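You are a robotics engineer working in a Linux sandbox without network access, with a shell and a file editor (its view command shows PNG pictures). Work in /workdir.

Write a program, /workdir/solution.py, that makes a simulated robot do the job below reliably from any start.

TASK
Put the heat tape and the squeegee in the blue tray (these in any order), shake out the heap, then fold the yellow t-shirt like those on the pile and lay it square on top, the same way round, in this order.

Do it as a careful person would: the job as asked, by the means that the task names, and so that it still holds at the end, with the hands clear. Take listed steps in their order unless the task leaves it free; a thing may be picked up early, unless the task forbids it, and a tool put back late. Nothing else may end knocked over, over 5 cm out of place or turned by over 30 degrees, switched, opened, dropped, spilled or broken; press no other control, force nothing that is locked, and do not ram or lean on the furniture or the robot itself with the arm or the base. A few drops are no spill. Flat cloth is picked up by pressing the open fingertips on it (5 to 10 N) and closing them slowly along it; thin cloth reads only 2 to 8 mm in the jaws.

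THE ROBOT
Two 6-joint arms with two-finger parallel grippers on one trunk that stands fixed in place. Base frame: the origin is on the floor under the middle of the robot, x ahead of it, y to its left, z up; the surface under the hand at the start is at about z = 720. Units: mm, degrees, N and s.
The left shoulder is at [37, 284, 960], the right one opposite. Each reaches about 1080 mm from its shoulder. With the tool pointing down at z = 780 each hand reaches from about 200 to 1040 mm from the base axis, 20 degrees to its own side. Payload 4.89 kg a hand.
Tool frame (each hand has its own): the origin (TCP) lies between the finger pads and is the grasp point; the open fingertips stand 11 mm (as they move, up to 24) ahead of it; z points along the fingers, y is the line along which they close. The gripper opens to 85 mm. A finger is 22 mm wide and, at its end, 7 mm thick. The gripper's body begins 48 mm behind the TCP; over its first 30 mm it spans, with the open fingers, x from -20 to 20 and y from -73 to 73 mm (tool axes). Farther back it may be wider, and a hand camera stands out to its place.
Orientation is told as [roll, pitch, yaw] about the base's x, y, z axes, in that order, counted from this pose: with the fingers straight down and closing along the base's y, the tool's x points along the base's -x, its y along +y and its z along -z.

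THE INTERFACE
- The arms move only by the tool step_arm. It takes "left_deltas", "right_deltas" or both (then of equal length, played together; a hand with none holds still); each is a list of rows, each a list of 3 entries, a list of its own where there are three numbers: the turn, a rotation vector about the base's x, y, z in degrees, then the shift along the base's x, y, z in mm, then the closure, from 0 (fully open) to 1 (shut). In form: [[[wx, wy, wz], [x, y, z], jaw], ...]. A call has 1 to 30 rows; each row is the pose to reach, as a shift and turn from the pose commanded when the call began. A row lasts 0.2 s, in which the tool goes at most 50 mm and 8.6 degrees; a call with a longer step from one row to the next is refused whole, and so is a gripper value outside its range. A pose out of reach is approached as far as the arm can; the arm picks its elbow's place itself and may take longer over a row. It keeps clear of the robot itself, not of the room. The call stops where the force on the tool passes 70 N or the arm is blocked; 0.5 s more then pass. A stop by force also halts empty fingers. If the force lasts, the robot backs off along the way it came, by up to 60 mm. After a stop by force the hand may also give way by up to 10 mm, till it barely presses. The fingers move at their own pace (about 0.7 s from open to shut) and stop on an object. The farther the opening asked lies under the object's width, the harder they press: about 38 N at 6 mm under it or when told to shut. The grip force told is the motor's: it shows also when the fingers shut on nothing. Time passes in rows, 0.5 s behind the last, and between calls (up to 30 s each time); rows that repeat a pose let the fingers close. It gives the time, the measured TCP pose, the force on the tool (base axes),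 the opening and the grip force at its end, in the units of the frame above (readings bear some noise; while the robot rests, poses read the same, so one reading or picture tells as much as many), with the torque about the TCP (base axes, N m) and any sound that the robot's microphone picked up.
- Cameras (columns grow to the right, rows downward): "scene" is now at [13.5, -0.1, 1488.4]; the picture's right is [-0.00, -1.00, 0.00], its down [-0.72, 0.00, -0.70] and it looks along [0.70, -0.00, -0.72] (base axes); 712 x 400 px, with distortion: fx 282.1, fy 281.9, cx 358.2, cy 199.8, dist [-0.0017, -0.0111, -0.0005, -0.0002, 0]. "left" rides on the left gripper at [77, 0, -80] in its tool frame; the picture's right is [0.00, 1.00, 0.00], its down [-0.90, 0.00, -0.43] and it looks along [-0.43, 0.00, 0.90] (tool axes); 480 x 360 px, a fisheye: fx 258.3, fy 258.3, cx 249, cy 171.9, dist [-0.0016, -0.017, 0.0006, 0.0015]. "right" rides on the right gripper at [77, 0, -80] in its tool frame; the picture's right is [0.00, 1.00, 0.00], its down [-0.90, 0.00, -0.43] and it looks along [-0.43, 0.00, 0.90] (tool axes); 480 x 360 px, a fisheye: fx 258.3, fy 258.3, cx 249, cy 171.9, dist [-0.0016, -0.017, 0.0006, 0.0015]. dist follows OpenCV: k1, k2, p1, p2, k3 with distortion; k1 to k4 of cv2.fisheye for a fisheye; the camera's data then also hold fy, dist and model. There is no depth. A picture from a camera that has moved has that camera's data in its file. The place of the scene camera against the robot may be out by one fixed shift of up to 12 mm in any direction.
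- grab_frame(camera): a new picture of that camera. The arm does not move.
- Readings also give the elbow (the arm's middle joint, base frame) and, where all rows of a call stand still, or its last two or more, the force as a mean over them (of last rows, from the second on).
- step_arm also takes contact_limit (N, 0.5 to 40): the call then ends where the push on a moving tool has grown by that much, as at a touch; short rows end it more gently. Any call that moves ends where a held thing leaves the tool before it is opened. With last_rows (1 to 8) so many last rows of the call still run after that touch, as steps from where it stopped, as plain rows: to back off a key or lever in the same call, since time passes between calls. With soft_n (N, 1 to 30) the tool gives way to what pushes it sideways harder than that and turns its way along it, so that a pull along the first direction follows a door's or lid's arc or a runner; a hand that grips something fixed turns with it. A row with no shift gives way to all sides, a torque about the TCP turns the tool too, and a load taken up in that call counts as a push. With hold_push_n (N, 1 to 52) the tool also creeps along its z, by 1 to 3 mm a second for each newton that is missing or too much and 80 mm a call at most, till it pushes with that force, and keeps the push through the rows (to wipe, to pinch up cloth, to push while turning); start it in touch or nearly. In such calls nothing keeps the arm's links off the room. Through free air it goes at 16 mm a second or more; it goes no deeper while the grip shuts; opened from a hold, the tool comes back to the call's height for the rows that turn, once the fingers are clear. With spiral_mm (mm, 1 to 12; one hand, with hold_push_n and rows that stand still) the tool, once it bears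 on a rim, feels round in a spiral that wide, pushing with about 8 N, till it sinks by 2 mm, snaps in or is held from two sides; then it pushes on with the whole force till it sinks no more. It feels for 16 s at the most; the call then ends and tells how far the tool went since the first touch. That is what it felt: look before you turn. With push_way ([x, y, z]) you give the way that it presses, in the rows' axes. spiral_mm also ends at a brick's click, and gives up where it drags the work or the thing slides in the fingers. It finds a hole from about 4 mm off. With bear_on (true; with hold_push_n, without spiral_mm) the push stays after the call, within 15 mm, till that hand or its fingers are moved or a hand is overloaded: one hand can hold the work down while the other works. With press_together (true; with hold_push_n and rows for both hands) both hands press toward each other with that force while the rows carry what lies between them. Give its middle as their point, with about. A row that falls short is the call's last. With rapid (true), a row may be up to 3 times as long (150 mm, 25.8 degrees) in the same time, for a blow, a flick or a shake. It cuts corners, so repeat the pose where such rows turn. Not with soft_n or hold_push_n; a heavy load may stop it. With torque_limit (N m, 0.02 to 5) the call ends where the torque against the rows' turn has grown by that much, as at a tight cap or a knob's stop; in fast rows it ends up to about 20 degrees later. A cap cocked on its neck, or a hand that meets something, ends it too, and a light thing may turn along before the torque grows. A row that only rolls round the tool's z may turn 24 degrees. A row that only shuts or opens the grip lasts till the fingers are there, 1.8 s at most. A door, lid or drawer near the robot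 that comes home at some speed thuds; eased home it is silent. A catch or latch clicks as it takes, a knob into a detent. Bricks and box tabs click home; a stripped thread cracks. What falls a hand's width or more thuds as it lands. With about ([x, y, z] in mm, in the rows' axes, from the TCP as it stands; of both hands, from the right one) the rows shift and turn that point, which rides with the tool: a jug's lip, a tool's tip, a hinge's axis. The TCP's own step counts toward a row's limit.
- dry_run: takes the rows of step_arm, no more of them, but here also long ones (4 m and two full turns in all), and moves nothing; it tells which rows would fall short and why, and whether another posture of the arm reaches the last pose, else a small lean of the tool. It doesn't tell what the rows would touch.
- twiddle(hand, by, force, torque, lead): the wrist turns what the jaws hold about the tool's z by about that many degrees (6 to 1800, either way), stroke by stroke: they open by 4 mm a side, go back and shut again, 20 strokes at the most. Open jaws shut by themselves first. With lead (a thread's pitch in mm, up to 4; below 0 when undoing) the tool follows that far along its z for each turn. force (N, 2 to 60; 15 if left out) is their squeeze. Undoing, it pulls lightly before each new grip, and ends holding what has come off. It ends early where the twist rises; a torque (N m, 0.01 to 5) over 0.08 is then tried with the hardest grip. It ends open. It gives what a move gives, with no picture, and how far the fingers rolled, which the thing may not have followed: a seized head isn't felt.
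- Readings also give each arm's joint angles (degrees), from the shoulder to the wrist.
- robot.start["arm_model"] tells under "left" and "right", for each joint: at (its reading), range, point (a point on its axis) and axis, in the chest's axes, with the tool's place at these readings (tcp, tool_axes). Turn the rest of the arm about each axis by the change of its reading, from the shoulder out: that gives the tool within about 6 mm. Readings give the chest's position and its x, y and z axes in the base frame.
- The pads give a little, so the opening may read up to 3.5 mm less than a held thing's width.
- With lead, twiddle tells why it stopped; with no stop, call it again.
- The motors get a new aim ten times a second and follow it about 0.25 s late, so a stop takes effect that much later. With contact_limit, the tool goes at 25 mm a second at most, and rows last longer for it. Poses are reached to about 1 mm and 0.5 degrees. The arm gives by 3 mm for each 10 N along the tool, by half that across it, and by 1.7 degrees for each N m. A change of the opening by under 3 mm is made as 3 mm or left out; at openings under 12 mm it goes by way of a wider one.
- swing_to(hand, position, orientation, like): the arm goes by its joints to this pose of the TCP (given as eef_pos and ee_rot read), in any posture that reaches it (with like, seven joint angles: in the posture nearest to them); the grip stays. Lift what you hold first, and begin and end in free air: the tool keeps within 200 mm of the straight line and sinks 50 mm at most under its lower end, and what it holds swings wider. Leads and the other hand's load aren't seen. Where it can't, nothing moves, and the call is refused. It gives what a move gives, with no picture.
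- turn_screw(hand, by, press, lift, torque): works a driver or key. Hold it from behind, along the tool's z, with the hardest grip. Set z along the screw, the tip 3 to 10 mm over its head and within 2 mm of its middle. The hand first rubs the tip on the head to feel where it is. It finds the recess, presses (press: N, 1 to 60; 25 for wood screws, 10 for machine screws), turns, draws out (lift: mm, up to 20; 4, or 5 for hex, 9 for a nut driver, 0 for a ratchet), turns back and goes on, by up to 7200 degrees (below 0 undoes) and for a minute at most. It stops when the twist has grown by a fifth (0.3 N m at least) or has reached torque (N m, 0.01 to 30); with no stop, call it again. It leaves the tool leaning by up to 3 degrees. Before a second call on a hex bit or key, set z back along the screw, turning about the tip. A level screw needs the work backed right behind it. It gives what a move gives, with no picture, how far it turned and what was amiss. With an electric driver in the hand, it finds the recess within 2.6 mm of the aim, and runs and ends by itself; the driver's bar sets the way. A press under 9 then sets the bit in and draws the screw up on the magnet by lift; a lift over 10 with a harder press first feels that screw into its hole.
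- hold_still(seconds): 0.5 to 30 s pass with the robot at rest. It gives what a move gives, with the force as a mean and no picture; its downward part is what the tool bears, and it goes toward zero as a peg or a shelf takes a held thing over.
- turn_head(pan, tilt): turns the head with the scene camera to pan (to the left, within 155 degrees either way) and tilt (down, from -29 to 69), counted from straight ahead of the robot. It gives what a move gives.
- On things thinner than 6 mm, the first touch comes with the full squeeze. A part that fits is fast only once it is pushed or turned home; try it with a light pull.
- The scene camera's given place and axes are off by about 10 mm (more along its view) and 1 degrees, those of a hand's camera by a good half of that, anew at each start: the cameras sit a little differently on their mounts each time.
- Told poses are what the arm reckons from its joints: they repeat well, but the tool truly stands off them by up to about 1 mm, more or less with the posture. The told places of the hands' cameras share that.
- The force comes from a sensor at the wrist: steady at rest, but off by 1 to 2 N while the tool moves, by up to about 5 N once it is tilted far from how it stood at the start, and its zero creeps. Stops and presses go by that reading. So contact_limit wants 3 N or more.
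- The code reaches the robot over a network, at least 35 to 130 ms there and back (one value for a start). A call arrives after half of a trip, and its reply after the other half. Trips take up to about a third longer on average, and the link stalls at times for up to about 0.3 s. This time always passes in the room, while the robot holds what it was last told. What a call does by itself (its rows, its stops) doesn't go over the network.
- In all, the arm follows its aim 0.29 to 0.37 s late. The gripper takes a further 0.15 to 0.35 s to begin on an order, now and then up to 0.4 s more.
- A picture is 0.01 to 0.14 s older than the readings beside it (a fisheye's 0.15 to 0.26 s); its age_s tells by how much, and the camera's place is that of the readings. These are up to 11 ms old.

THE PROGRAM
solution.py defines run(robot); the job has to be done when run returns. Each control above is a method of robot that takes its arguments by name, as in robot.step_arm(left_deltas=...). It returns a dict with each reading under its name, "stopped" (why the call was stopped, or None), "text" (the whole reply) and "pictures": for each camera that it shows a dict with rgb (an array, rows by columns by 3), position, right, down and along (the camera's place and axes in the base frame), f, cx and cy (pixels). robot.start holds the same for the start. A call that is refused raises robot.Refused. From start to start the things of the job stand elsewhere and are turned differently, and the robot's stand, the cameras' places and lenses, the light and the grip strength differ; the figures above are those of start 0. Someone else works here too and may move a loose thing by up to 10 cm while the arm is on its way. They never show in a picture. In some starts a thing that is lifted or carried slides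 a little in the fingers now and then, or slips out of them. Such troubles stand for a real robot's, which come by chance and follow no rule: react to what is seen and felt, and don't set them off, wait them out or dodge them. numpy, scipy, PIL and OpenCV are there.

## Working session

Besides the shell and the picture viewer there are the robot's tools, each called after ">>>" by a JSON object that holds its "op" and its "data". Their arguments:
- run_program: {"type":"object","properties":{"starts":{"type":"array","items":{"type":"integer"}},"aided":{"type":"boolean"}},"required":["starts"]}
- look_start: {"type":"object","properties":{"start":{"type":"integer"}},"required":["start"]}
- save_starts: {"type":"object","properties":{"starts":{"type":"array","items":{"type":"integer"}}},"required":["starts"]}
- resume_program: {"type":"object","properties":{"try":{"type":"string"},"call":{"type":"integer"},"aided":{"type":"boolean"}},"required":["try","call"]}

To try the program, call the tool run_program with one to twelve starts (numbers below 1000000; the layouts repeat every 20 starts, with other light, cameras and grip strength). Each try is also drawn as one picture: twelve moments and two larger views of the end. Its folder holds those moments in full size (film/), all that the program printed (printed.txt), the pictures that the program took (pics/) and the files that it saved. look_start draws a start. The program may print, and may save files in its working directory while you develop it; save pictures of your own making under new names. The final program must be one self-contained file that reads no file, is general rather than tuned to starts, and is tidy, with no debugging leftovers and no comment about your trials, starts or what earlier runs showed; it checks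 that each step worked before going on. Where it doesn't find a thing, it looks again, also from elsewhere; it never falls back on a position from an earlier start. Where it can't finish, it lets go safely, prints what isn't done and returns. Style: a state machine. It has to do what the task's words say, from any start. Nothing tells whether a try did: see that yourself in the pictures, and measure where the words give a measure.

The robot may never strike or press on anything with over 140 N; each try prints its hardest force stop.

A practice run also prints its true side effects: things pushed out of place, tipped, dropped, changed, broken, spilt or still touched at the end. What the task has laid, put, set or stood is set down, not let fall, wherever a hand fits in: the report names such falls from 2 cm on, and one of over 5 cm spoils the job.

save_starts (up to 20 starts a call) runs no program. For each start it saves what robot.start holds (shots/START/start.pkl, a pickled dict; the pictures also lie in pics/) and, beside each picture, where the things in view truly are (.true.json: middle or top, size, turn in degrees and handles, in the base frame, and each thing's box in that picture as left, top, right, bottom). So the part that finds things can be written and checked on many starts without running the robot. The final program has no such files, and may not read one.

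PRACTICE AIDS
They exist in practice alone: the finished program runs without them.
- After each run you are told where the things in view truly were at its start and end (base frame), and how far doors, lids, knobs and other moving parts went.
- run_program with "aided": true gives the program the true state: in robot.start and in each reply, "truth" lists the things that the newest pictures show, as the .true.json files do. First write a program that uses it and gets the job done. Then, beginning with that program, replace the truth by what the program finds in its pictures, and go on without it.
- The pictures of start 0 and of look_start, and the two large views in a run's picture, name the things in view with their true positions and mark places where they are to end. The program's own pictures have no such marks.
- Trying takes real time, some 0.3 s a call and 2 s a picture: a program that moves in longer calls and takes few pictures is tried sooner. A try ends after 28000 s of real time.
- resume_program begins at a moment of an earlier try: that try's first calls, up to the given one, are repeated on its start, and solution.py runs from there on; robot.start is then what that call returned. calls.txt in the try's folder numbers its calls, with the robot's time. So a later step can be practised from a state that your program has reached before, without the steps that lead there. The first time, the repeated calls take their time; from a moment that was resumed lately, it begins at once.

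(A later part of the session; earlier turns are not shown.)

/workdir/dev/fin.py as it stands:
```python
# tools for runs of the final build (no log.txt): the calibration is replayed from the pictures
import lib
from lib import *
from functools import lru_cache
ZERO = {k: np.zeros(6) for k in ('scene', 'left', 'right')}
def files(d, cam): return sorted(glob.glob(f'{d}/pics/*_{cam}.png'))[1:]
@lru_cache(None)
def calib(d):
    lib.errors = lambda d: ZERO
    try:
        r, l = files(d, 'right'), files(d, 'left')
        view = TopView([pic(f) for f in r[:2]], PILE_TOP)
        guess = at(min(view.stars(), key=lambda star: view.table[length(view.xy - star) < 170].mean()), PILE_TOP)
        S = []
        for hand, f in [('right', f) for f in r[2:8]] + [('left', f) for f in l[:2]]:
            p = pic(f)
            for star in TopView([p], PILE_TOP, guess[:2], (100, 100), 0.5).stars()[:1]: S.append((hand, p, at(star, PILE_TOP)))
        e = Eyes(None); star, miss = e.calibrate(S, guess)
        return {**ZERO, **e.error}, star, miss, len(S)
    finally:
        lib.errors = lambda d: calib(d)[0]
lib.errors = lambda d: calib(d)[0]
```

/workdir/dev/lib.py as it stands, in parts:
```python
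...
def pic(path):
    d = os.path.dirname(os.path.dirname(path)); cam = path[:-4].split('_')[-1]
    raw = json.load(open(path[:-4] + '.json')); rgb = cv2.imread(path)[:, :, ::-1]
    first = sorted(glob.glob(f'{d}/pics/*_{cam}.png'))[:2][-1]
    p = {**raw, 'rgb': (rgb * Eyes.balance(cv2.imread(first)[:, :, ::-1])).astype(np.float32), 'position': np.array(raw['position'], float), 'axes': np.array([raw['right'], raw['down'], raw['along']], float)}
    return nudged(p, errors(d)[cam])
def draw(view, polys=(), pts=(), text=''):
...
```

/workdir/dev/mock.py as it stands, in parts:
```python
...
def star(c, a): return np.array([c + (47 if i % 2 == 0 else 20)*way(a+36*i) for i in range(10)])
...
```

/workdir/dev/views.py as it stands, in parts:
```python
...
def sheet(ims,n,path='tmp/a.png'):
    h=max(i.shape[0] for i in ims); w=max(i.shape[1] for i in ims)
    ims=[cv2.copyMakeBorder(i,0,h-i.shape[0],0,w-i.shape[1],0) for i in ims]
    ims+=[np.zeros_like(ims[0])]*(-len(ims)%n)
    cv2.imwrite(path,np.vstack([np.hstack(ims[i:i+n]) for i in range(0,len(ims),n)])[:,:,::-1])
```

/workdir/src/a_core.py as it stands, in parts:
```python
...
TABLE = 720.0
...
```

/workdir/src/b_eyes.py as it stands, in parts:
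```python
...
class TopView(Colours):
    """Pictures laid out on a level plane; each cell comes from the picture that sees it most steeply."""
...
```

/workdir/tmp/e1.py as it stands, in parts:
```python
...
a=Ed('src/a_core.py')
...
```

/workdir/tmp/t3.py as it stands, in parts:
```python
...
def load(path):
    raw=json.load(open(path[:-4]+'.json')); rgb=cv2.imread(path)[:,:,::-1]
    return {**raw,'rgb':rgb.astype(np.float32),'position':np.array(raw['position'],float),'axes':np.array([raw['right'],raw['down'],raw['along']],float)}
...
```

```bash
cd /workdir; ls runs | tr '\n' ' '; echo; cat trial.sh; cat src/hooks.py | head -80; ls src; python3 - <<'E'
import glob,json,numpy as np,collections
c=collections.defaultdict(list)
for f in glob.glob('/workdir/runs/*/pics/*_left.json'):
    j=json.load(open(f)); p=np.array(j['position'])
    if p[1]<-100 and 840<p[2]<960 and p[0]<620: c[f.split('/')[3]].append((f[-13:-10],p.round().tolist()))
for k in sorted(c): print(k,c[k][:4])
E
```

```text
002_start0 003_start0 003_start1 003_start10 003_start2 003_start5 003_start6 004_start0 004_start1 004_start10 004_start2 004_start5 004_start6 004_start7 004_start8 005_start0 005_start1 005_start2 005_start5 005_start6 005_start8 006_start0 006_start1 006_start10 006_start11 006_start2 006_start3 006_start5 006_start6 007_start5 008_start3 009_start0 009_start10 009_start12 009_start2 009_start7 009_start9 010_start12 010_start7 011_start12 011_start7 012_start0 012_start1 012_start10 012_start12 012_start13 012_start2 012_start3 012_start5 012_start6 012_start7 012_start8 012_start9 013_start0 014_start0 014_start1 014_start10 014_start12 014_start13 014_start2 014_start3 014_start5 014_start6 014_start7 014_start8 014_start9 015_start0 015_start1 015_start11 015_start12 015_start14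 015_start15 015_start17 015_start2 015_start3 015_start4 015_start7 015_start8 018_start200 018_start201 018_start202 018_start203 018_start204 018_start205 018_start206 018_start207 018_start208 018_start209 018_start210 018_start211 019_start212 019_start213 019_start214 019_start215 019_start216 019_start217 019_start218 019_start219 019_start220 019_start221 019_start222 019_start223 020_start223 021_start223 022_start223 023_start224 023_start225 023_start226 023_start227 023_start228 023_start229 023_start230 023_start231 023_start232 023_start233 023_start234 023_start235 024_start226 024_start236 024_start237 024_start238 024_start239 024_start240 024_start241 024_start242 024_start243 024_start244 024_start245 024_start246 025_start247 025_start248 025_start249 025_start250 025_start251 025_start252 025_start253 025_start254 025_start255 025_start256 025_start257 025_start258 
#!/bin/bash
cd /workdir; ./build.sh x6; printf 'def trial(job):\n    %s\n' "$1" >> solution.py; python3 -m py_compile solution.py


# ================================================================ development only
import time, traceback
_log = open("log.txt", "w")
_S = {"n": 0, "stage": "", "truth": None}
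def _f(x):
    if isinstance(x, (np.ndarray, float, np.floating)): return str(np.round(x, 1).tolist())
    if isinstance(x, (tuple, list)): return "(" + " ".join(_f(v) for v in x) + ")"
    return str(x)
def log(*a): _log.write(" ".join(_f(x) for x in a) + "\n"); _log.flush()
STARTS = {560.7: 0, 675.9: 1, 598.0: 2, 656.1: 3, 593.6: 4, 664.6: 5, 685.7: 6, 619.3: 7, 544.5: 8, 591.7: 9, 614.4: 10, 616.4: 11, 652.0: 12, 645.2: 13, 561.6: 14, 674.5: 15, 535.8: 17, 600.4: 18, 641.5: 19}
class Spy:
    def __init__(s, robot): s.r = robot; s.start = robot.start; s.Refused = robot.Refused; s.t = robot.start["time_s"]
    def step_arm(s, **kw):
        t = time.time(); L = s.r.step_arm(**kw); _S["n"] += 1
        hs = [h for h in HANDS if h + "_deltas" in kw]
        log("#%d t=%.1f dt=%.1f rows=%d real=%.0f" % (_S["n"], L["time_s"], L["time_s"] - s.t, len(kw[hs[0] + "_deltas"]), time.time() - t),
            *[h[0] + str([round(v) for v in L[h + "_eef_pos"]]) + " F" + _f(np.array(L[h + "_force"])) + " w" + str(L[h + "_gripper_width"]) for h in hs], L["stopped"] or "")
        s.t = L["time_s"]; return L
    def grab_frame(s, camera, tag=None):
        r = s.r.grab_frame(camera=camera); _S["n"] += 1
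        log("#%d look" % _S["n"], camera, tag or _S["stage"]); _S["truth"] = r.get("truth") or _S["truth"]
        for t in r.get("truth") or []:
            if t["name"] == "yellow t-shirt" and "own_corners" in t:
                log("   truth", np.array(t["own_corners"]).astype(int), np.array(t["neck"]).astype(int), "open", "%.2f" % t["lies_open"], "top", t["top_z"])
        return r
    def dry_run(s, **kw):
        try: r = s.r.dry_run(**kw); _S["n"] += 1
        except s.Refused as e: log("   dry REFUSED", str(e)[:200]); raise
        if "fall short" in r["text"]: log("   dry", r["text"][:110])
        return r
    def __getattr__(s, k): _S["n"] += 1; return getattr(s.r, k)
def _wrap(cls, name, before=None, after=None):
    old = getattr(cls, name)
    def new(self, *a, **k):
        if before: before(self, *a, **k)
        out = old(self, *a, **k)
        if after: after(self, out, *a, **k)
        return out
    new.__name__ = name; setattr(cls, name, new)
def _stage(name):
    def f(self, *a, **k):
        _S["stage"] = name; _S["job"] = self; log("==", name, "t=%.0f" % self.arms.reading["time_s"])
        if "stage" in vars(type(self.arms.robot.r)): self.arms.robot.r.stage(name, self)
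    return f
for _n in [n for n in vars(Job) if n in "calibrate stow map_table inspect take_heap shake_and_pass spread_sleeves take_off shake_by_corner lay_by_ends lay_by_top lay_by_hem fold_side check_side tuck fold_half stack smooth check_stack recover".split()]: _wrap(Job, _n, _stage(_n))
def _gaps(self, rows, options):
    g, m = 1e9, 1e9
    for row in rows:
        P = {**self.pose, **row}; (a, ma), (b, mb) = (arm_shape(h, P[h]) for h in HANDS)
        if min(arm_gap(a, b) - 9, ma, mb) < min(g - 9, m): w = [(P[h].pos.round(), np.round(P[h].yaw), np.round(P[h].lean)) for h in HANDS]
        g, m = min(g, arm_gap(a, b)), min(m, ma, mb)
    if g < 12 or m < 3: log("   !! tight: gap %.0f reach %.0f" % (g, m), _S["stage"], w)
_wrap(Arms, "play", _gaps)
_wrap(Matcher, "fit", None, lambda self, out, *a, **k: log("   fit", "flat" if k.get("flat") else "fold", "%.2f" % out[0], out[1], "area", len(a[0]) * 4))
_wrap(Eyes, "calibrate", None, lambda self, out, *a: log("   calib", len(a[0]), out, self.error["left"], self.error["right"], "ERR", repr({k: v.round(3).tolist() for k, v in self.error.items()})))
_wrap(Job, "map_table", None, lambda self, out: log("   map", self.middle, self.near))
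_wrap(Job, "see_pile", None, lambda self, out, z: log("   pile", out[0], "out", outside(self.pile or out[0], out[1]).max(), "jut", sticking_out(out[1]), "crease", creased_area(out[2], out[0]), [(t["centre"], t["yaw"]) for t in _S["truth"] or [] if t["name"].startswith("folded")]))
_wrap(Job, "stretch", None, lambda self, out, *a: log("   span", out))
_wrap(Job, "pinch", lambda self, grips, *a, **k: log("   grips", [(h, g.start, g.axis, g.yaw) for h, g in grips.items()]))
_wrap(Arms, "nods_for", None, lambda self, out, *a, **k: any(out.values()) and log("   nods", _S["stage"], out))
_wrap(Job, "locate", None, lambda self, out, thing: log("   found", thing.name, out, [(t["centre"], t["yaw"]) for t in _S["truth"] or [] if t["name"] == thing.name.replace("tray", "blue tray")]))
_wrap(Job, "see_print", None, lambda self, out: log("   print", out, "was", self.star, "off", None if out is None else offset_in(self.pile, out[:2]) + (PILE_PRINT, 0)))
_wrap(Job, "make_room", None, lambda self, out, sq, tray, tape: log("   room", finger_room(SQUEEGEE, sq.centre, sq.facing, tray, self.pile, tape), out))
def _smooth(b, out, points):
    dn, o = b.measure(points)
    log("note", "%s:%d/%d,sh%.1f,L%d,c%d,h%d" % (("SMOOTH" if out < 1 else "rough") + "%.1f" % out, o.max(), -o.min(), b.shear, b.long, max(dn[np.abs(o - m) < 4].min(initial=999) for m in (50, -50)),
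        min((s * o[np.abs(dn - m) < 6]).max(initial=0) for s in (1, -1) for m in (270, b.long - 22))))
_wrap(Body, "flaw", None, _smooth)
_face = lies_face_up
def lies_face_up(shirt, lie): out = _face(shirt, lie); log("   face", out, shirt.print_up); return out
_wrap(Job, "lay_by_top", lambda self: log("note", "".join("S" if p[0] > 100 else "h" for p in self.top_holds().values())))
_wrap(Job, "stack", lambda self: log("note", "packet:%dx%d,j%d" % (*box_round(self.shirt.points)[2:], sticking_out(self.shirt.points))))
_Setback_init = Setback.__init__
Setback.__init__ = lambda s, m: (log("   SETBACK", m), _Setback_init(s, m))[1]
def snap(job, tag, cams=("scene",)):
    for c in cams: job.arms.robot.grab_frame(camera=c, tag=tag)
def run(robot):
    spy = Spy(robot); job = Job(spy); sid = STARTS.get(robot.start["left_eef_pos"][0], -1)
a_core.py
b_eyes.py
c_job.py
hooks.py
x0.py
x1.py
x2.py
x3.py
x4.py
x5.py
x6.py
011_start12 [('026', [478.0, -232.0, 942.0])]
011_start7 [('026', [500.0, -242.0, 943.0])]
012_start0 [('026', [474.0, -222.0, 943.0])]
012_start1 [('026', [496.0, -197.0, 942.0])]
012_start10 [('026', [489.0, -210.0, 942.0])]
012_start12 [('026', [477.0, -232.0, 943.0])]
012_start13 [('026', [496.0, -239.0, 941.0])]
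012_start2 [('026', [476.0, -200.0, 943.0])]
012_start3 [('026', [465.0, -234.0, 942.0])]
012_start5 [('026', [454.0, -219.0, 943.0])]
012_start6 [('026', [486.0, -233.0, 942.0])]
012_start7 [('026', [500.0, -242.0, 942.0])]
012_start8 [('026', [491.0, -264.0, 942.0])]
012_start9 [('026', [488.0, -194.0, 942.0])]
014_start0 [('026', [474.0, -222.0, 942.0])]
014_start1 [('026', [496.0, -197.0, 942.0])]
014_start10 [('026', [488.0, -211.0, 943.0])]
014_start12 [('026', [477.0, -233.0, 942.0])]
014_start13 [('026', [497.0, -239.0, 942.0])]
014_start2 [('026', [475.0, -200.0, 942.0])]
014_start3 [('026', [465.0, -234.0, 942.0])]
014_start5 [('026', [454.0, -219.0, 942.0])]
014_start6 [('026', [485.0, -233.0, 942.0])]
014_start7 [('026', [500.0, -241.0, 942.0])]
014_start8 [('026', [490.0, -264.0, 942.0])]
014_start9 [('026', [488.0, -194.0, 942.0])]
015_start0 [('026', [474.0, -222.0, 942.0])]
015_start1 [('026', [496.0, -197.0, 942.0])]
015_start11 [('026', [498.0, -248.0, 942.0])]
015_start12 [('026', [478.0, -231.0, 942.0])]
015_start14 [('026', [496.0, -223.0, 942.0])]
015_start15 [('026', [470.0, -225.0, 943.0])]
015_start17 [('026', [489.0, -250.0, 943.0])]
015_start2 [('026', [476.0, -201.0, 942.0])]
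015_start3 [('026', [466.0, -234.0, 943.0])]
015_start4 [('026', [462.0, -217.0, 942.0])]
015_start7 [('026', [500.0, -242.0, 943.0])]
015_start8 [('026', [491.0, -264.0, 942.0])]
018_start200 [('026', [464.0, -220.0, 942.0])]
018_start201 [('026', [490.0, -209.0, 943.0])]
018_start202 [('026', [470.0, -220.0, 942.0])]
018_start203 [('026', [470.0, -236.0, 942.0])]
018_start204 [('026', [475.0, -220.0, 942.0])]
018_start205 [('026', [465.0, -215.0, 943.0])]
018_start206 [('026', [481.0, -232.0, 942.0])]
018_start207 [('026', [515.0, -231.0, 943.0])]
018_start208 [('026', [496.0, -236.0, 942.0])]
018_start209 [('026', [478.0, -197.0, 943.0])]
018_start210 [('026', [496.0, -213.0, 943.0])]
018_start211 [('026', [506.0, -254.0, 943.0])]
019_start212 [('026', [480.0, -231.0, 943.0])]
019_start213 [('026', [499.0, -239.0, 943.0])]
019_start214 [('026', [496.0, -206.0, 942.0])]
019_start215 [('026', [463.0, -219.0, 942.0])]
019_start216 [('026', [463.0, -198.0, 943.0])]
019_start217 [('026', [492.0, -243.0, 943.0])]
019_start218 [('026', [500.0, -224.0, 942.0])]
019_start219 [('026', [446.0, -219.0, 942.0])]
019_start220 [('026', [481.0, -217.0, 943.0])]
019_start221 [('026', [501.0, -207.0, 943.0])]
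019_start222 [('026', [474.0, -230.0, 943.0])]
019_start223 [('026', [469.0, -218.0, 942.0])]
023_start224 [('026', [467.0, -211.0, 943.0])]
023_start225 [('026', [458.0, -226.0, 942.0])]
023_start226 [('026', [482.0, -232.0, 942.0])]
023_start227 [('026', [502.0, -221.0, 942.0])]
023_start228 [('026', [488.0, -239.0, 943.0])]
023_start229 [('026', [483.0, -198.0, 942.0])]
023_start230 [('026', [494.0, -215.0, 942.0])]
023_start231 [('026', [504.0, -248.0, 942.0])]
023_start232 [('026', [482.0, -235.0, 943.0])]
023_start233 [('026', [494.0, -238.0, 942.0])]
023_start234 [('026', [498.0, -226.0, 942.0])]
023_start235 [('026', [455.0, -213.0, 942.0])]
024_start226 [('026', [482.0, -232.0, 942.0])]
024_start236 [('026', [463.0, -201.0, 942.0])]
024_start237 [('026', [492.0, -245.0, 942.0])]
024_start238 [('026', [495.0, -209.0, 942.0])]
024_start239 [('026', [449.0, -212.0, 942.0])]
024_start240 [('026', [472.0, -218.0, 942.0])]
024_start241 [('026', [503.0, -210.0, 942.0])]
024_start242 [('026', [465.0, -212.0, 942.0])]
024_start243 [('026', [479.0, -237.0, 942.0])]
024_start244 [('026', [468.0, -225.0, 943.0])]
024_start245 [('026', [460.0, -225.0, 942.0])]
024_start246 [('026', [481.0, -244.0, 943.0])]
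025_start247 [('026', [510.0, -219.0, 942.0])]
025_start248 [('026', [494.0, -236.0, 943.0])]
025_start249 [('026', [489.0, -193.0, 942.0])]
025_start250 [('026', [491.0, -212.0, 942.0])]
025_start251 [('026', [507.0, -268.0, 942.0])]
025_start252 [('026', [480.0, -222.0, 943.0])]
025_start253 [('026', [500.0, -256.0, 942.0])]
025_start254 [('026', [497.0, -229.0, 942.0])]
025_start255 [('026', [467.0, -218.0, 942.0])]
025_start256 [('026', [465.0, -197.0, 943.0])]
025_start257 [('026', [488.0, -243.0, 942.0])]
025_start258 [('026', [493.0, -201.0, 943.0])]
```

```bash
cd /workdir; sed -n 1,260p src/b_eyes.py
```

```text
# ---------------------------------------------------------------- seeing

TABLE_COLOUR = np.array([125.0, 160.0, 140.0])
FINGER_ROW = 200  # below this row of a hand camera's picture the fingers are in view


def project(picture, points):
    x, y, z = np.moveaxis((points - picture["position"]) @ picture["axes"].T, -1, 0)
    k = picture["dist"]
    if picture["model"] == "fisheye":
        radius = np.maximum(np.hypot(x, y), 1e-9)
        angle = np.arctan2(radius, z)
        scale = angle * (1 + k[0] * angle ** 2 + k[1] * angle ** 4 + k[2] * angle ** 6 + k[3] * angle ** 8) / radius
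        u, v = x * scale, y * scale
        valid = (angle < 0.95) & (picture["fy"] * v + picture["cy"] < FINGER_ROW)
    else:
        a, b = x / np.maximum(z, 1.0), y / np.maximum(z, 1.0)
        r2 = np.minimum(a * a + b * b, 3.0)
        scale = 1 + k[0] * r2 + k[1] * r2 ** 2 + k[4] * r2 ** 3
        u = a * scale + 2 * k[2] * a * b + k[3] * (r2 + 2 * a * a)
        v = b * scale + k[2] * (r2 + 2 * b * b) + 2 * k[3] * a * b
        valid = r2 < 3.0
    u, v = picture["f"] * u + picture["cx"], picture["fy"] * v + picture["cy"]
    rows, columns = picture["rgb"].shape[:2]
    return u.astype(np.float32), v.astype(np.float32), valid & (u > 1) & (v > 1) & (u < columns - 2) & (v < rows - 2)


def disc(radius):
    return cv2.getStructuringElement(cv2.MORPH_ELLIPSE, (2 * int(radius) + 1,) * 2)


def grown(mask, cells):
    return (cv2.dilate if cells > 0 else cv2.erode)(mask.astype(np.uint8), disc(abs(cells))) > 0


def blobs(mask, least):
    """The connected parts of at least so many cells, holes filled, largest first."""
    outlines, _ = cv2.findContours(mask.astype(np.uint8), cv2.RETR_EXTERNAL, cv2.CHAIN_APPROX_NONE)
    outlines = sorted((o for o in outlines if cv2.contourArea(o) >= least), key=cv2.contourArea, reverse=True)
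    return [cv2.drawContours(np.zeros(mask.shape, np.uint8), [o], 0, 1, -1) > 0 for o in outlines]


class Colours:
    """Sorts white-balanced pixels by the colours of the things in this job."""

    def __init__(self, rgb):
        self.rgb = rgb
        red, green, blue = np.moveaxis(rgb / (rgb.max(-1, keepdims=True) + 1.0), -1, 0)
        lit = rgb.max(-1) > 25
        self.yellowness = (np.minimum(red, green) - blue) * lit * (green > 0.75 * red) * (green < 1.15 * red)
        self.yellow = self.yellowness > 0.35
        self.blue = lit & (blue - red > 0.24) & (blue - green > 0.1)
        self.redness = lit * (red - green)
        self.green = lit & (green - red > 0.36) & (green - blue > 0.22)
        self.table = lit & (green - red > 0.1) & (green - red < 0.36) & (green > blue) & (green - blue < 0.25)


class TopView(Colours):
    """Pictures laid out on a level plane; each cell comes from the picture that sees it most steeply."""

    def __init__(self, pictures, z, centre=(730.0, 0.0), half=(400.0, 620.0), cell=2.0):
        self.cell = cell
        self.xy = np.stack(np.meshgrid(*(c + np.arange(-h, h, cell) for c, h in zip(centre, half)), indexing="ij"), -1)
        points = np.dstack([self.xy, np.full(self.xy.shape[:2], z)])
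        rgb, steepest = np.zeros(points.shape, np.float32), np.zeros(points.shape[:2])
        for picture in pictures:
            u, v, valid = project(picture, points)
            steep = valid * (picture["position"][2] - z) / length(points - picture["position"])
            better = steep > steepest
            rgb[better], steepest[better] = cv2.remap(picture["rgb"], u, v, cv2.INTER_LINEAR)[better], steep[better]
        self.seen = steepest > 0
        super().__init__(rgb)

    def on_table(self):
        """Blanks what lies beyond the table's edges."""
        cells = [np.argwhere(part)[:, ::-1] for part in blobs(grown(self.table, -2), 4000 / self.cell ** 2)]
        if cells:
            top = cv2.fillConvexPoly(np.zeros(self.seen.shape, np.uint8), cv2.convexHull(np.int32(np.vstack(cells))), 1)
            super().__init__(self.rgb * top[..., None])
        return self

    def stars(self):
        """The middles of the whole blue prints that have yellow all round them."""
        return [self.xy[blob].mean(0) for blob in blobs(self.blue, 900 / self.cell ** 2)
                if (self.yellowness[grown(blob, 14 / self.cell) & ~grown(blob, 9 / self.cell)] > 0.28).mean() > 0.75]


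def nudged(picture, error):
    """The picture with its camera shifted and turned by error, which is given in the camera's own axes."""
    turn = Rotation.from_rotvec(error[3:], degrees=True).as_matrix()
    return {**picture, "position": picture["position"] + error[:3] @ picture["axes"], "axes": turn.T @ picture["axes"]}


class Eyes:
    """Takes white-balanced pictures and corrects the hand cameras for the way they sit on their mounts."""

    def __init__(self, robot):
        self.robot = robot
        self.error = {hand: np.zeros(6) for hand in HANDS}
        self.gain = {}

    @staticmethod
    def balance(rgb):
        """The gains that give the table its true colour. It is the least red of the large areas in view."""
        pixels = rgb[:FINGER_ROW].reshape(-1, 3) + 1.0
        pixels = pixels[pixels[:, 1] > 0.5 * np.percentile(pixels[:, 1], 75)]
        table = np.argsort(pixels[:, 0] / pixels[:, 1])[len(pixels) // 10:len(pixels) // 4]
        for _ in range(2):
            red, green, blue = (pixels * TABLE_COLOUR / np.median(pixels[table], 0)).T
            table = (green > 1.02 * red) & (green > 0.96 * blue) & (blue > 0.84 * red)
        return TABLE_COLOUR / np.median(pixels[table], 0)

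    def look(self, camera):
        """A new picture. The first one of each camera sets its white balance and has to be taken from high over the table."""
        raw = self.robot.grab_frame(camera=camera)["pictures"][camera]
        if camera not in self.gain:
            self.gain[camera] = self.balance(raw["rgb"])
        picture = {**raw, "rgb": (raw["rgb"] * self.gain[camera]).astype(np.float32),
                   "position": np.array(raw["position"], float),
                   "axes": np.array([raw["right"], raw["down"], raw["along"]], float)}
        return nudged(picture, self.error[camera])

    def calibrate(self, sightings, guess):
        """Fits the mounts to sightings (hand, picture, point on the ray) of one spot. Returns the spot and the worst miss."""
        def misses(unknown):
            spot, errors = unknown[:3], dict(zip(HANDS, unknown[3:].reshape(2, 6)))
            rows = []
            for hand, picture, point in sightings:
                true = nudged(picture, errors[hand])
                ray = (picture["axes"] @ (point - picture["position"])) @ true["axes"]
                rows.append(np.cross(spot - true["position"], ray / length(ray)))
            return np.concatenate(rows + [0.7 * unknown[3:] / np.tile(np.repeat([4.0, 0.4], 3), 2)])

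        result = least_squares(misses, np.r_[guess, np.zeros(12)])
        worst = length(result.fun[:-12].reshape(-1, 3)).max()
        if worst < 3.0:
            self.error.update(zip(HANDS, result.x[3:].reshape(2, 6)))
        return result.x[:3], worst


Box = namedtuple("Box", "centre facing long wide")
Shirt = namedtuple("Shirt", "points hidden print_up view")


def box_round(points, facing=0.0):
    """The smallest rectangle round the points; its long measure runs along the side nearest to the heading facing."""
    angle = wrap(cv2.minAreaRect(points.astype(np.float32))[2], facing, 90.0)
    axes = np.array([way(angle), way(angle + 90)])
    low, high = (points @ axes.T).min(0), (points @ axes.T).max(0)
    return Box((low + high) / 2 @ axes, angle, *(high - low))


def offset_in(box, points):
    """Where points lie from the middle of a box, along it and to its left."""
    return (points - box.centre) @ np.array([way(box.facing), way(box.facing + 90)]).T


def outside(box, points):
    """How far points lie outside a box."""
    return (np.abs(offset_in(box, points)) - (box.long / 2, box.wide / 2)).max(-1)


def sticking_out(points):
    """How far anything juts out from the two sides of a folded shirt."""
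    box = box_round(points)
    along, aside = offset_in(box, points).T
    marks = np.linspace(-0.42, 0.36, 24) * box.long
    edges = np.array([[(side * aside[np.abs(along - mark) < 3]).max(initial=0) for mark in marks] for side in (1, -1)])
    return (edges.max(1) - np.median(edges, 1)).max()


def creased_area(view, box):
    """The area of the dark furrows on a folded shirt, leaving out its edges, collar and print."""
    light, printed = cv2.GaussianBlur(view.rgb[..., :2].sum(-1), (0, 0), 1.0), grown(view.blue, 4 / view.cell)
    light[printed] = np.percentile(light[view.yellow], 90)
    dark = cv2.morphologyEx(light, cv2.MORPH_BLACKHAT, disc(7 / view.cell)) / (light + 20)
    field = Box(box.centre - 30 * way(box.facing), box.facing, box.long - 90, box.wide - 28)
    return ((dark > 0.1) & (outside(field, view.xy) < 0) & ~grown(printed, 5 / view.cell)).sum() * view.cell ** 2


def long_box(points):
    """The smallest rectangle round the points, facing along its longer side."""
    return max(box_round(points, 45.0), box_round(points, 135.0), key=lambda box: box.long)


def parts_of_size(view, mask, least, most):
    """The connected parts, without their thin offshoots, whose area lies between these bounds."""
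    mask = grown(grown(mask, -1.5 / view.cell), 1.5 / view.cell)
    return [part for part in blobs(mask, least / view.cell ** 2) if part.sum() * view.cell ** 2 < most]


def find_tray(view):
    parts = parts_of_size(view, grown(grown(view.blue, 3 / view.cell), -3 / view.cell), 6000, 25000)
    return long_box(view.xy[parts[0]]) if parts else None


def ring_mean(view, image, inner, outer):
    """The mean of the image over a ring round each cell."""
    cells = int(outer / view.cell)
    radius = np.hypot(*np.mgrid[-cells:cells + 1, -cells:cells + 1]) * view.cell
    ring = (radius >= inner) & (radius <= outer)
    return cv2.filter2D(image, -1, np.float32(ring / ring.sum()))


def find_tape(view):
    """Finds a roll that is redder than what lies round it and has a dark hole."""
    red, redness = view.rgb[..., 0], np.maximum(view.redness, 0)
    hole = np.maximum(1 - ring_mean(view, red, 0, 12) / (ring_mean(view, red, 14, 24) + 1), 0)
    score = hole * (ring_mean(view, redness, 0, 25) - ring_mean(view, redness, 31, 38))
    best = np.unravel_index(score.argmax(), score.shape)
    return Box(view.xy[best], 0.0, 54.0, 54.0) if score[best] > 0.055 else None


def find_squeegee(view):
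    """Finds the green blade; the handle lies along that side of it which is redder."""
    parts = parts_of_size(view, view.green, 300, 2500)
    if not parts:
        return None
    blade = long_box(view.xy[parts[0]])
    along, aside = ((view.xy - blade.centre) @ way(blade.facing + turn) for turn in (0, 90))
    side = max((1, -1), key=lambda side: view.redness[(np.abs(along) < 25) & (np.abs(side * aside - 19) < 7)].mean())
    return Box(blade.centre + 11 * side * way(blade.facing + 90), blade.facing, 70.0, 36.0)


# ---------------------------------------------------------------- the shirt's shape

# Points of the flat shirt, as (down from the collar, sideways from the middle).
SHIRT_LENGTH = 442.0
HALF_OUTLINE = np.array([(10, 0), (0, 50), (45, 135), (126, 240), (205, 176), (192, 150), (SHIRT_LENGTH, 147)], float)
OUTLINE = np.vstack([HALF_OUTLINE, HALF_OUTLINE[:0:-1] * [1, -1]])
MIDDLE = np.array([200.0, 0.0])
PRINT = np.array([155.0, 0.0])
NECK = np.array([45.0, 0.0])
NECKLINE = np.array([(20, 0) + 55 * way(angle) for angle in range(-55, 56, 5)])
SHOULDER = np.array([36.0, 115.0])
SLEEVE_TIP, HEM_CORNER = HALF_OUTLINE[3], HALF_OUTLINE[-1]


class Lie(namedtuple("Lie", "x y facing crease depth")):
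    """How the shirt lies: the place of its middle, the heading from collar to hem, and one straight fold.

    Points of the shirt are (down from the collar, sideways). Those more than depth from its middle, along the
    heading crease, are folded over or under.
    """

    def beyond(self, points):
        return (points - MIDDLE) @ way(self.crease) - self.depth

    def place(self, points):
        points = np.asarray(points, float)
        folded = points - MIDDLE - 2 * np.maximum(self.beyond(points), 0)[..., None] * way(self.crease)
        return folded @ np.array([way(self.facing), way(self.facing + 90)]) + (self.x, self.y)

    def parts(self):
        """The outlines of the two sides of the fold, as they lie."""
        over = self.beyond(OUTLINE)
        parts = ([], [])
        for a, b, s, t in zip(OUTLINE, np.roll(OUTLINE, -1, 0), over, np.roll(over, -1)):
            parts[int(s > 0)].append(a)
            if (s > 0) != (t > 0):
```

```bash
cd /workdir/dev; cat > steps.py <<'E'
from fin import *
# usage: steps.py RUN starts -> flat, strip, packet, stack of the last fold
ims=[]
for s in sys.argv[2].split(','):
    d=f'/workdir/runs/{sys.argv[1]}_start{s}'; _,star,miss,n=calib(d); r=files(d,'right')
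    pos=[np.array(json.load(open(f[:-4]+'.json'))['position']) for f in r]
    i=[i for i in range(30,len(r)) if abs(pos[i][2]-star[2]-420)<6 and abs(pos[i-1][2]-star[2]-380)<6 and abs(pos[i-2][2]-star[2]-380)<6][-1]
    for k in (13,9,7):
        ims.append(draw(TopView([pic(f) for f in r[i-k:i-k+2]],TABLE+4,(660,30),(250,250),1.25),text=f'{s} -{k}'))
    ims.append(draw(TopView([pic(r[i])],790,star[:2]+(45,0),(150,150),0.75),text=s))
sheet(ims,4,'/workdir/tmp/a.png')
E
python3 steps.py 025 254,255,256
```

```text
(no output)
```

View /workdir/tmp/a.png

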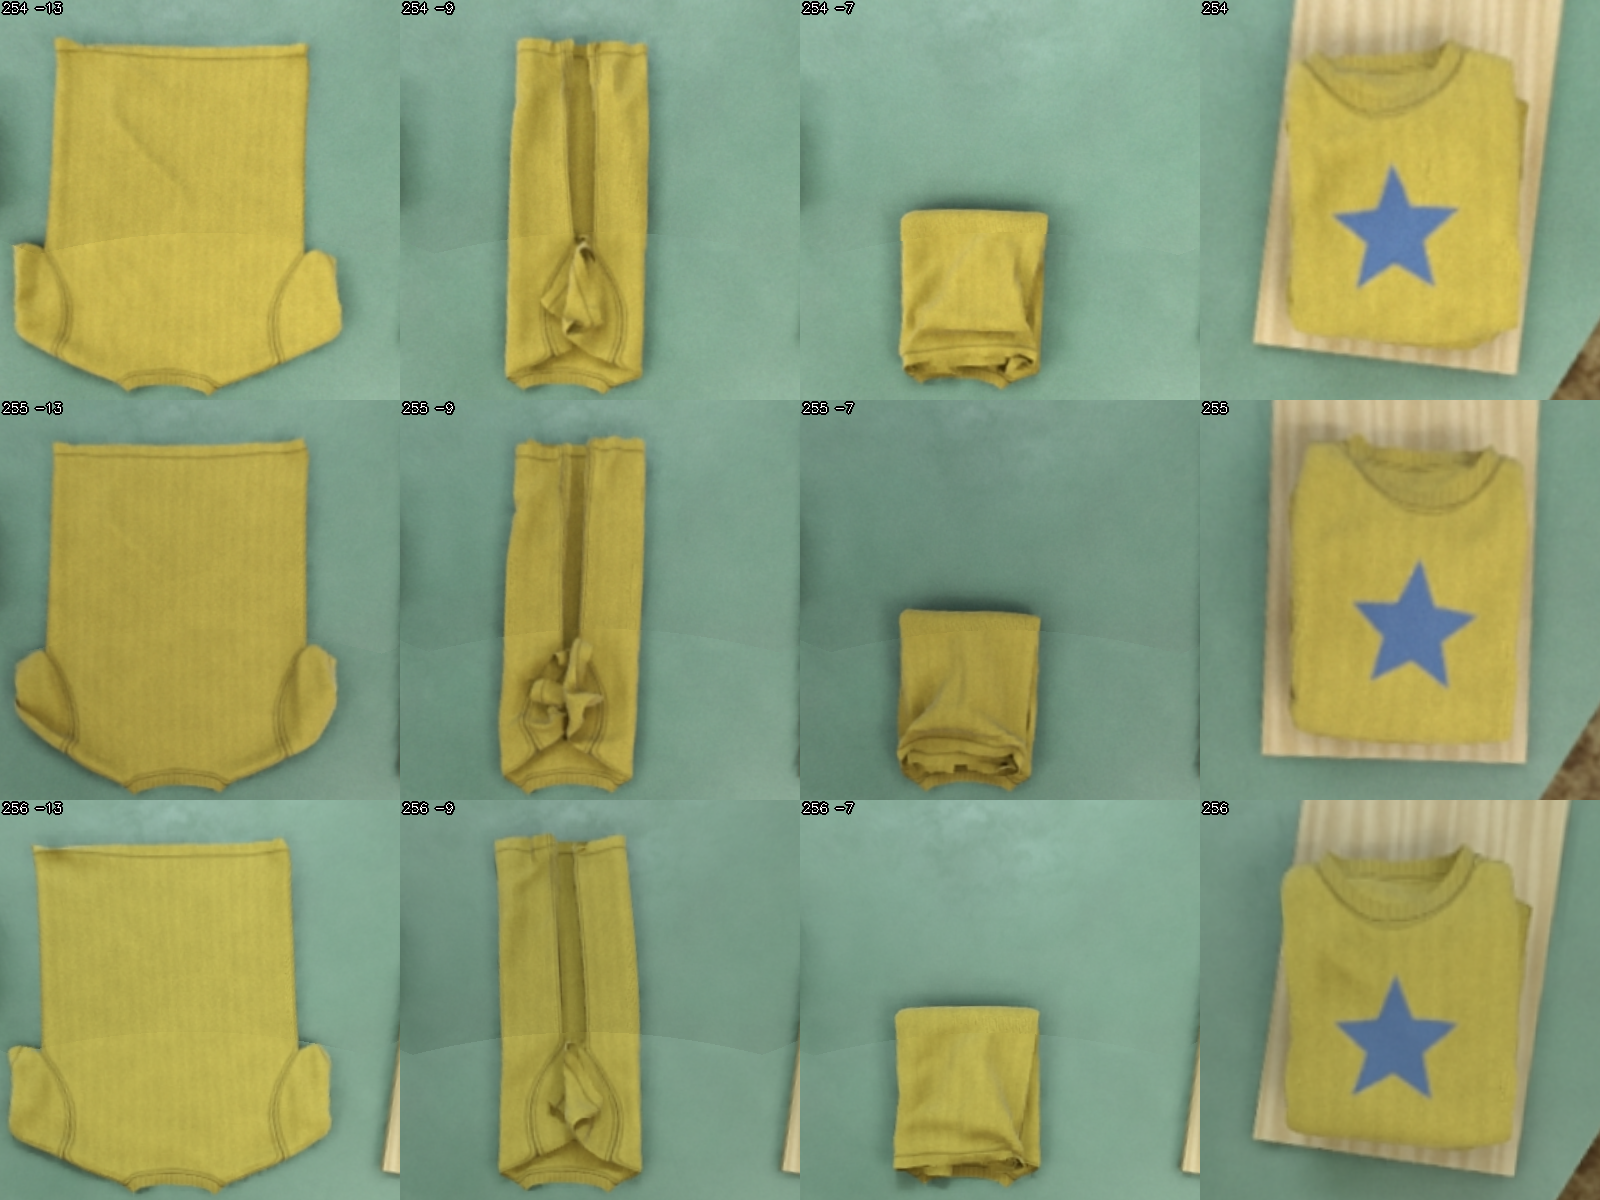

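```bash
cd /workdir/dev; cat > firsts.py <<'E'
from fin import *
# usage: firsts.py RUN:start,... -> strip, packet, stack of the first fold
ims=[]
for s in sys.argv[1].split(','):
    d='/workdir/runs/%s_start%s'%tuple(s.split(':')); _,star,miss,n=calib(d); r=files(d,'right')
    pos=[np.array(json.load(open(f[:-4]+'.json'))['position']) for f in r]
    i=[i for i in range(30,len(r)) if abs(pos[i][2]-star[2]-420)<6 and abs(pos[i-1][2]-star[2]-380)<6 and abs(pos[i-2][2]-star[2]-380)<6][0]
    ims.append(draw(TopView([pic(f) for f in r[i-7:i-5]],TABLE+4,(545,30),(150,150),1.0),text=f'{s}'))
    ims.append(draw(TopView([pic(r[i])],790,star[:2]+(45,0),(150,150),1.0),text=s))
sheet(ims,4,'/workdir/tmp/a.png')
E
python3 firsts.py 025:248,025:250,025:251,025:256,024:239,024:242,024:243; cat ../runs/025_start254/printed.txt | head
```

```text
Done.
```

View /workdir/tmp/a.png

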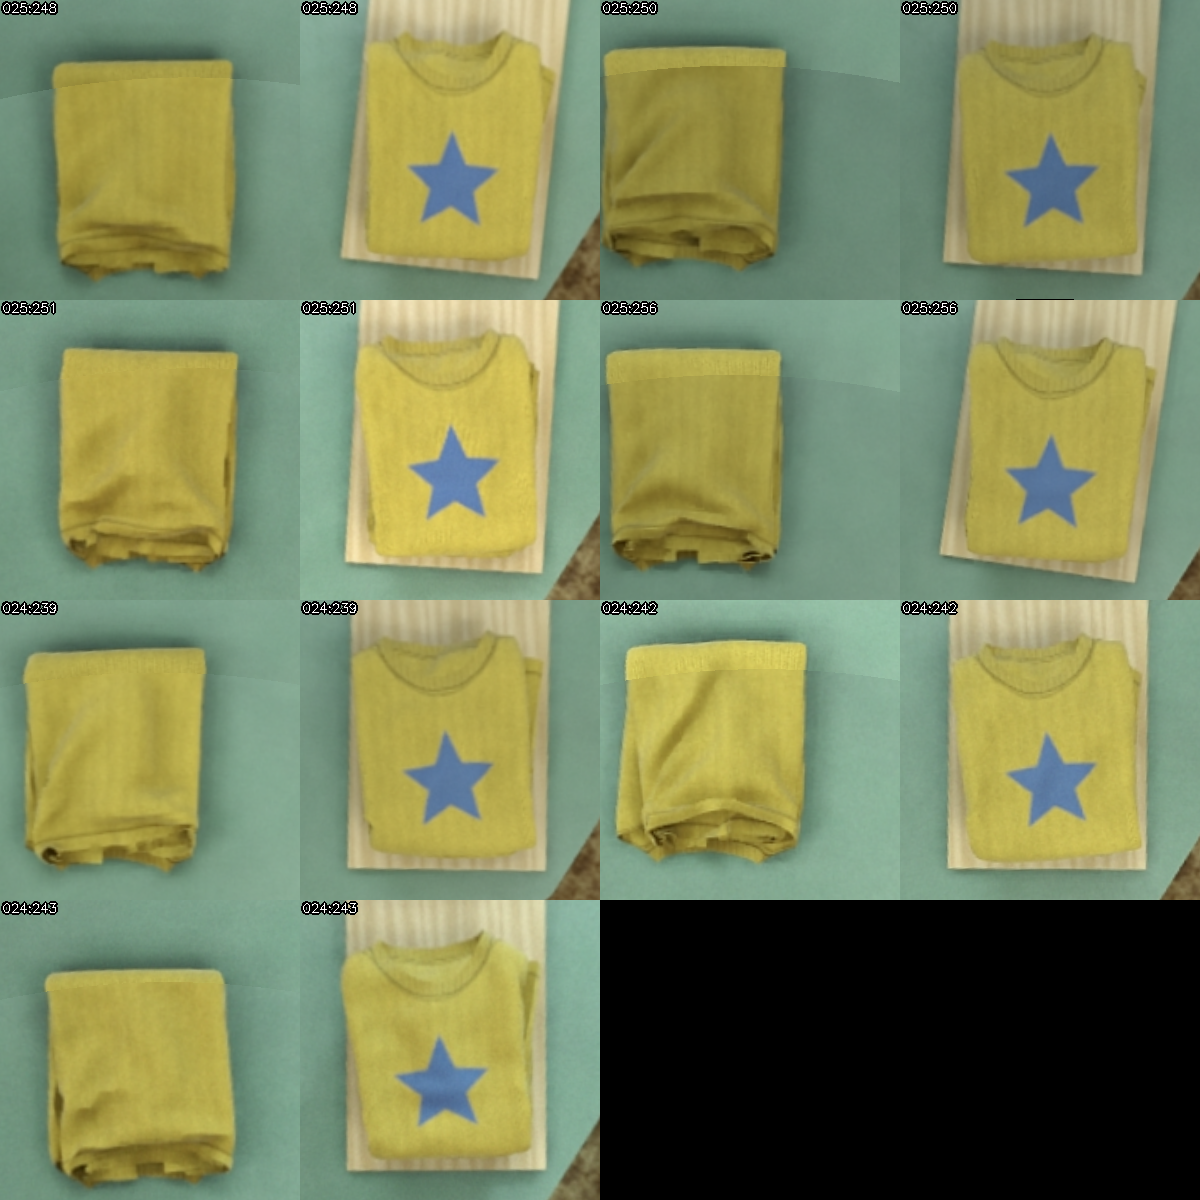

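```bash
cd /workdir/dev; cat > peek.py <<'E'
from fin import *
ims=[]
for s in sys.argv[1].split(','):
    d='/workdir/runs/%s_start%s'%tuple(s.split(':')); _,star,miss,n=calib(d); r=files(d,'right')
    pos=[np.array(json.load(open(f[:-4]+'.json'))['position']) for f in r]
    i=[i for i in range(30,len(r)) if abs(pos[i][2]-star[2]-420)<6 and abs(pos[i-1][2]-star[2]-380)<6 and abs(pos[i-2][2]-star[2]-380)<6][0]
    for f,t in ((r[i-5],'before'),(r[i],'after'),(r[i-2],'L'),(r[i-1],'R')):
        ims.append(draw(TopView([pic(f)],770,star[:2]+(45,0),(140,140),0.72),text=s+' '+t))
sheet(ims,4,'/workdir/tmp/a.png')
E
python3 peek.py 025:248,025:250,025:256; grep -h "nods stack" ../runs/01[89]_start*/log.txt | sort | uniq -c
```

```text
      1    nods stack {'left': 0, 'right': 16}
      1    nods stack {'left': 0, 'right': 32}
      1    nods stack {'left': 0, 'right': 8}
      9    nods stack {'left': 16, 'right': -16}
      3    nods stack {'left': 8, 'right': -8}
      3    nods stack {'left': 8, 'right': 0}
```

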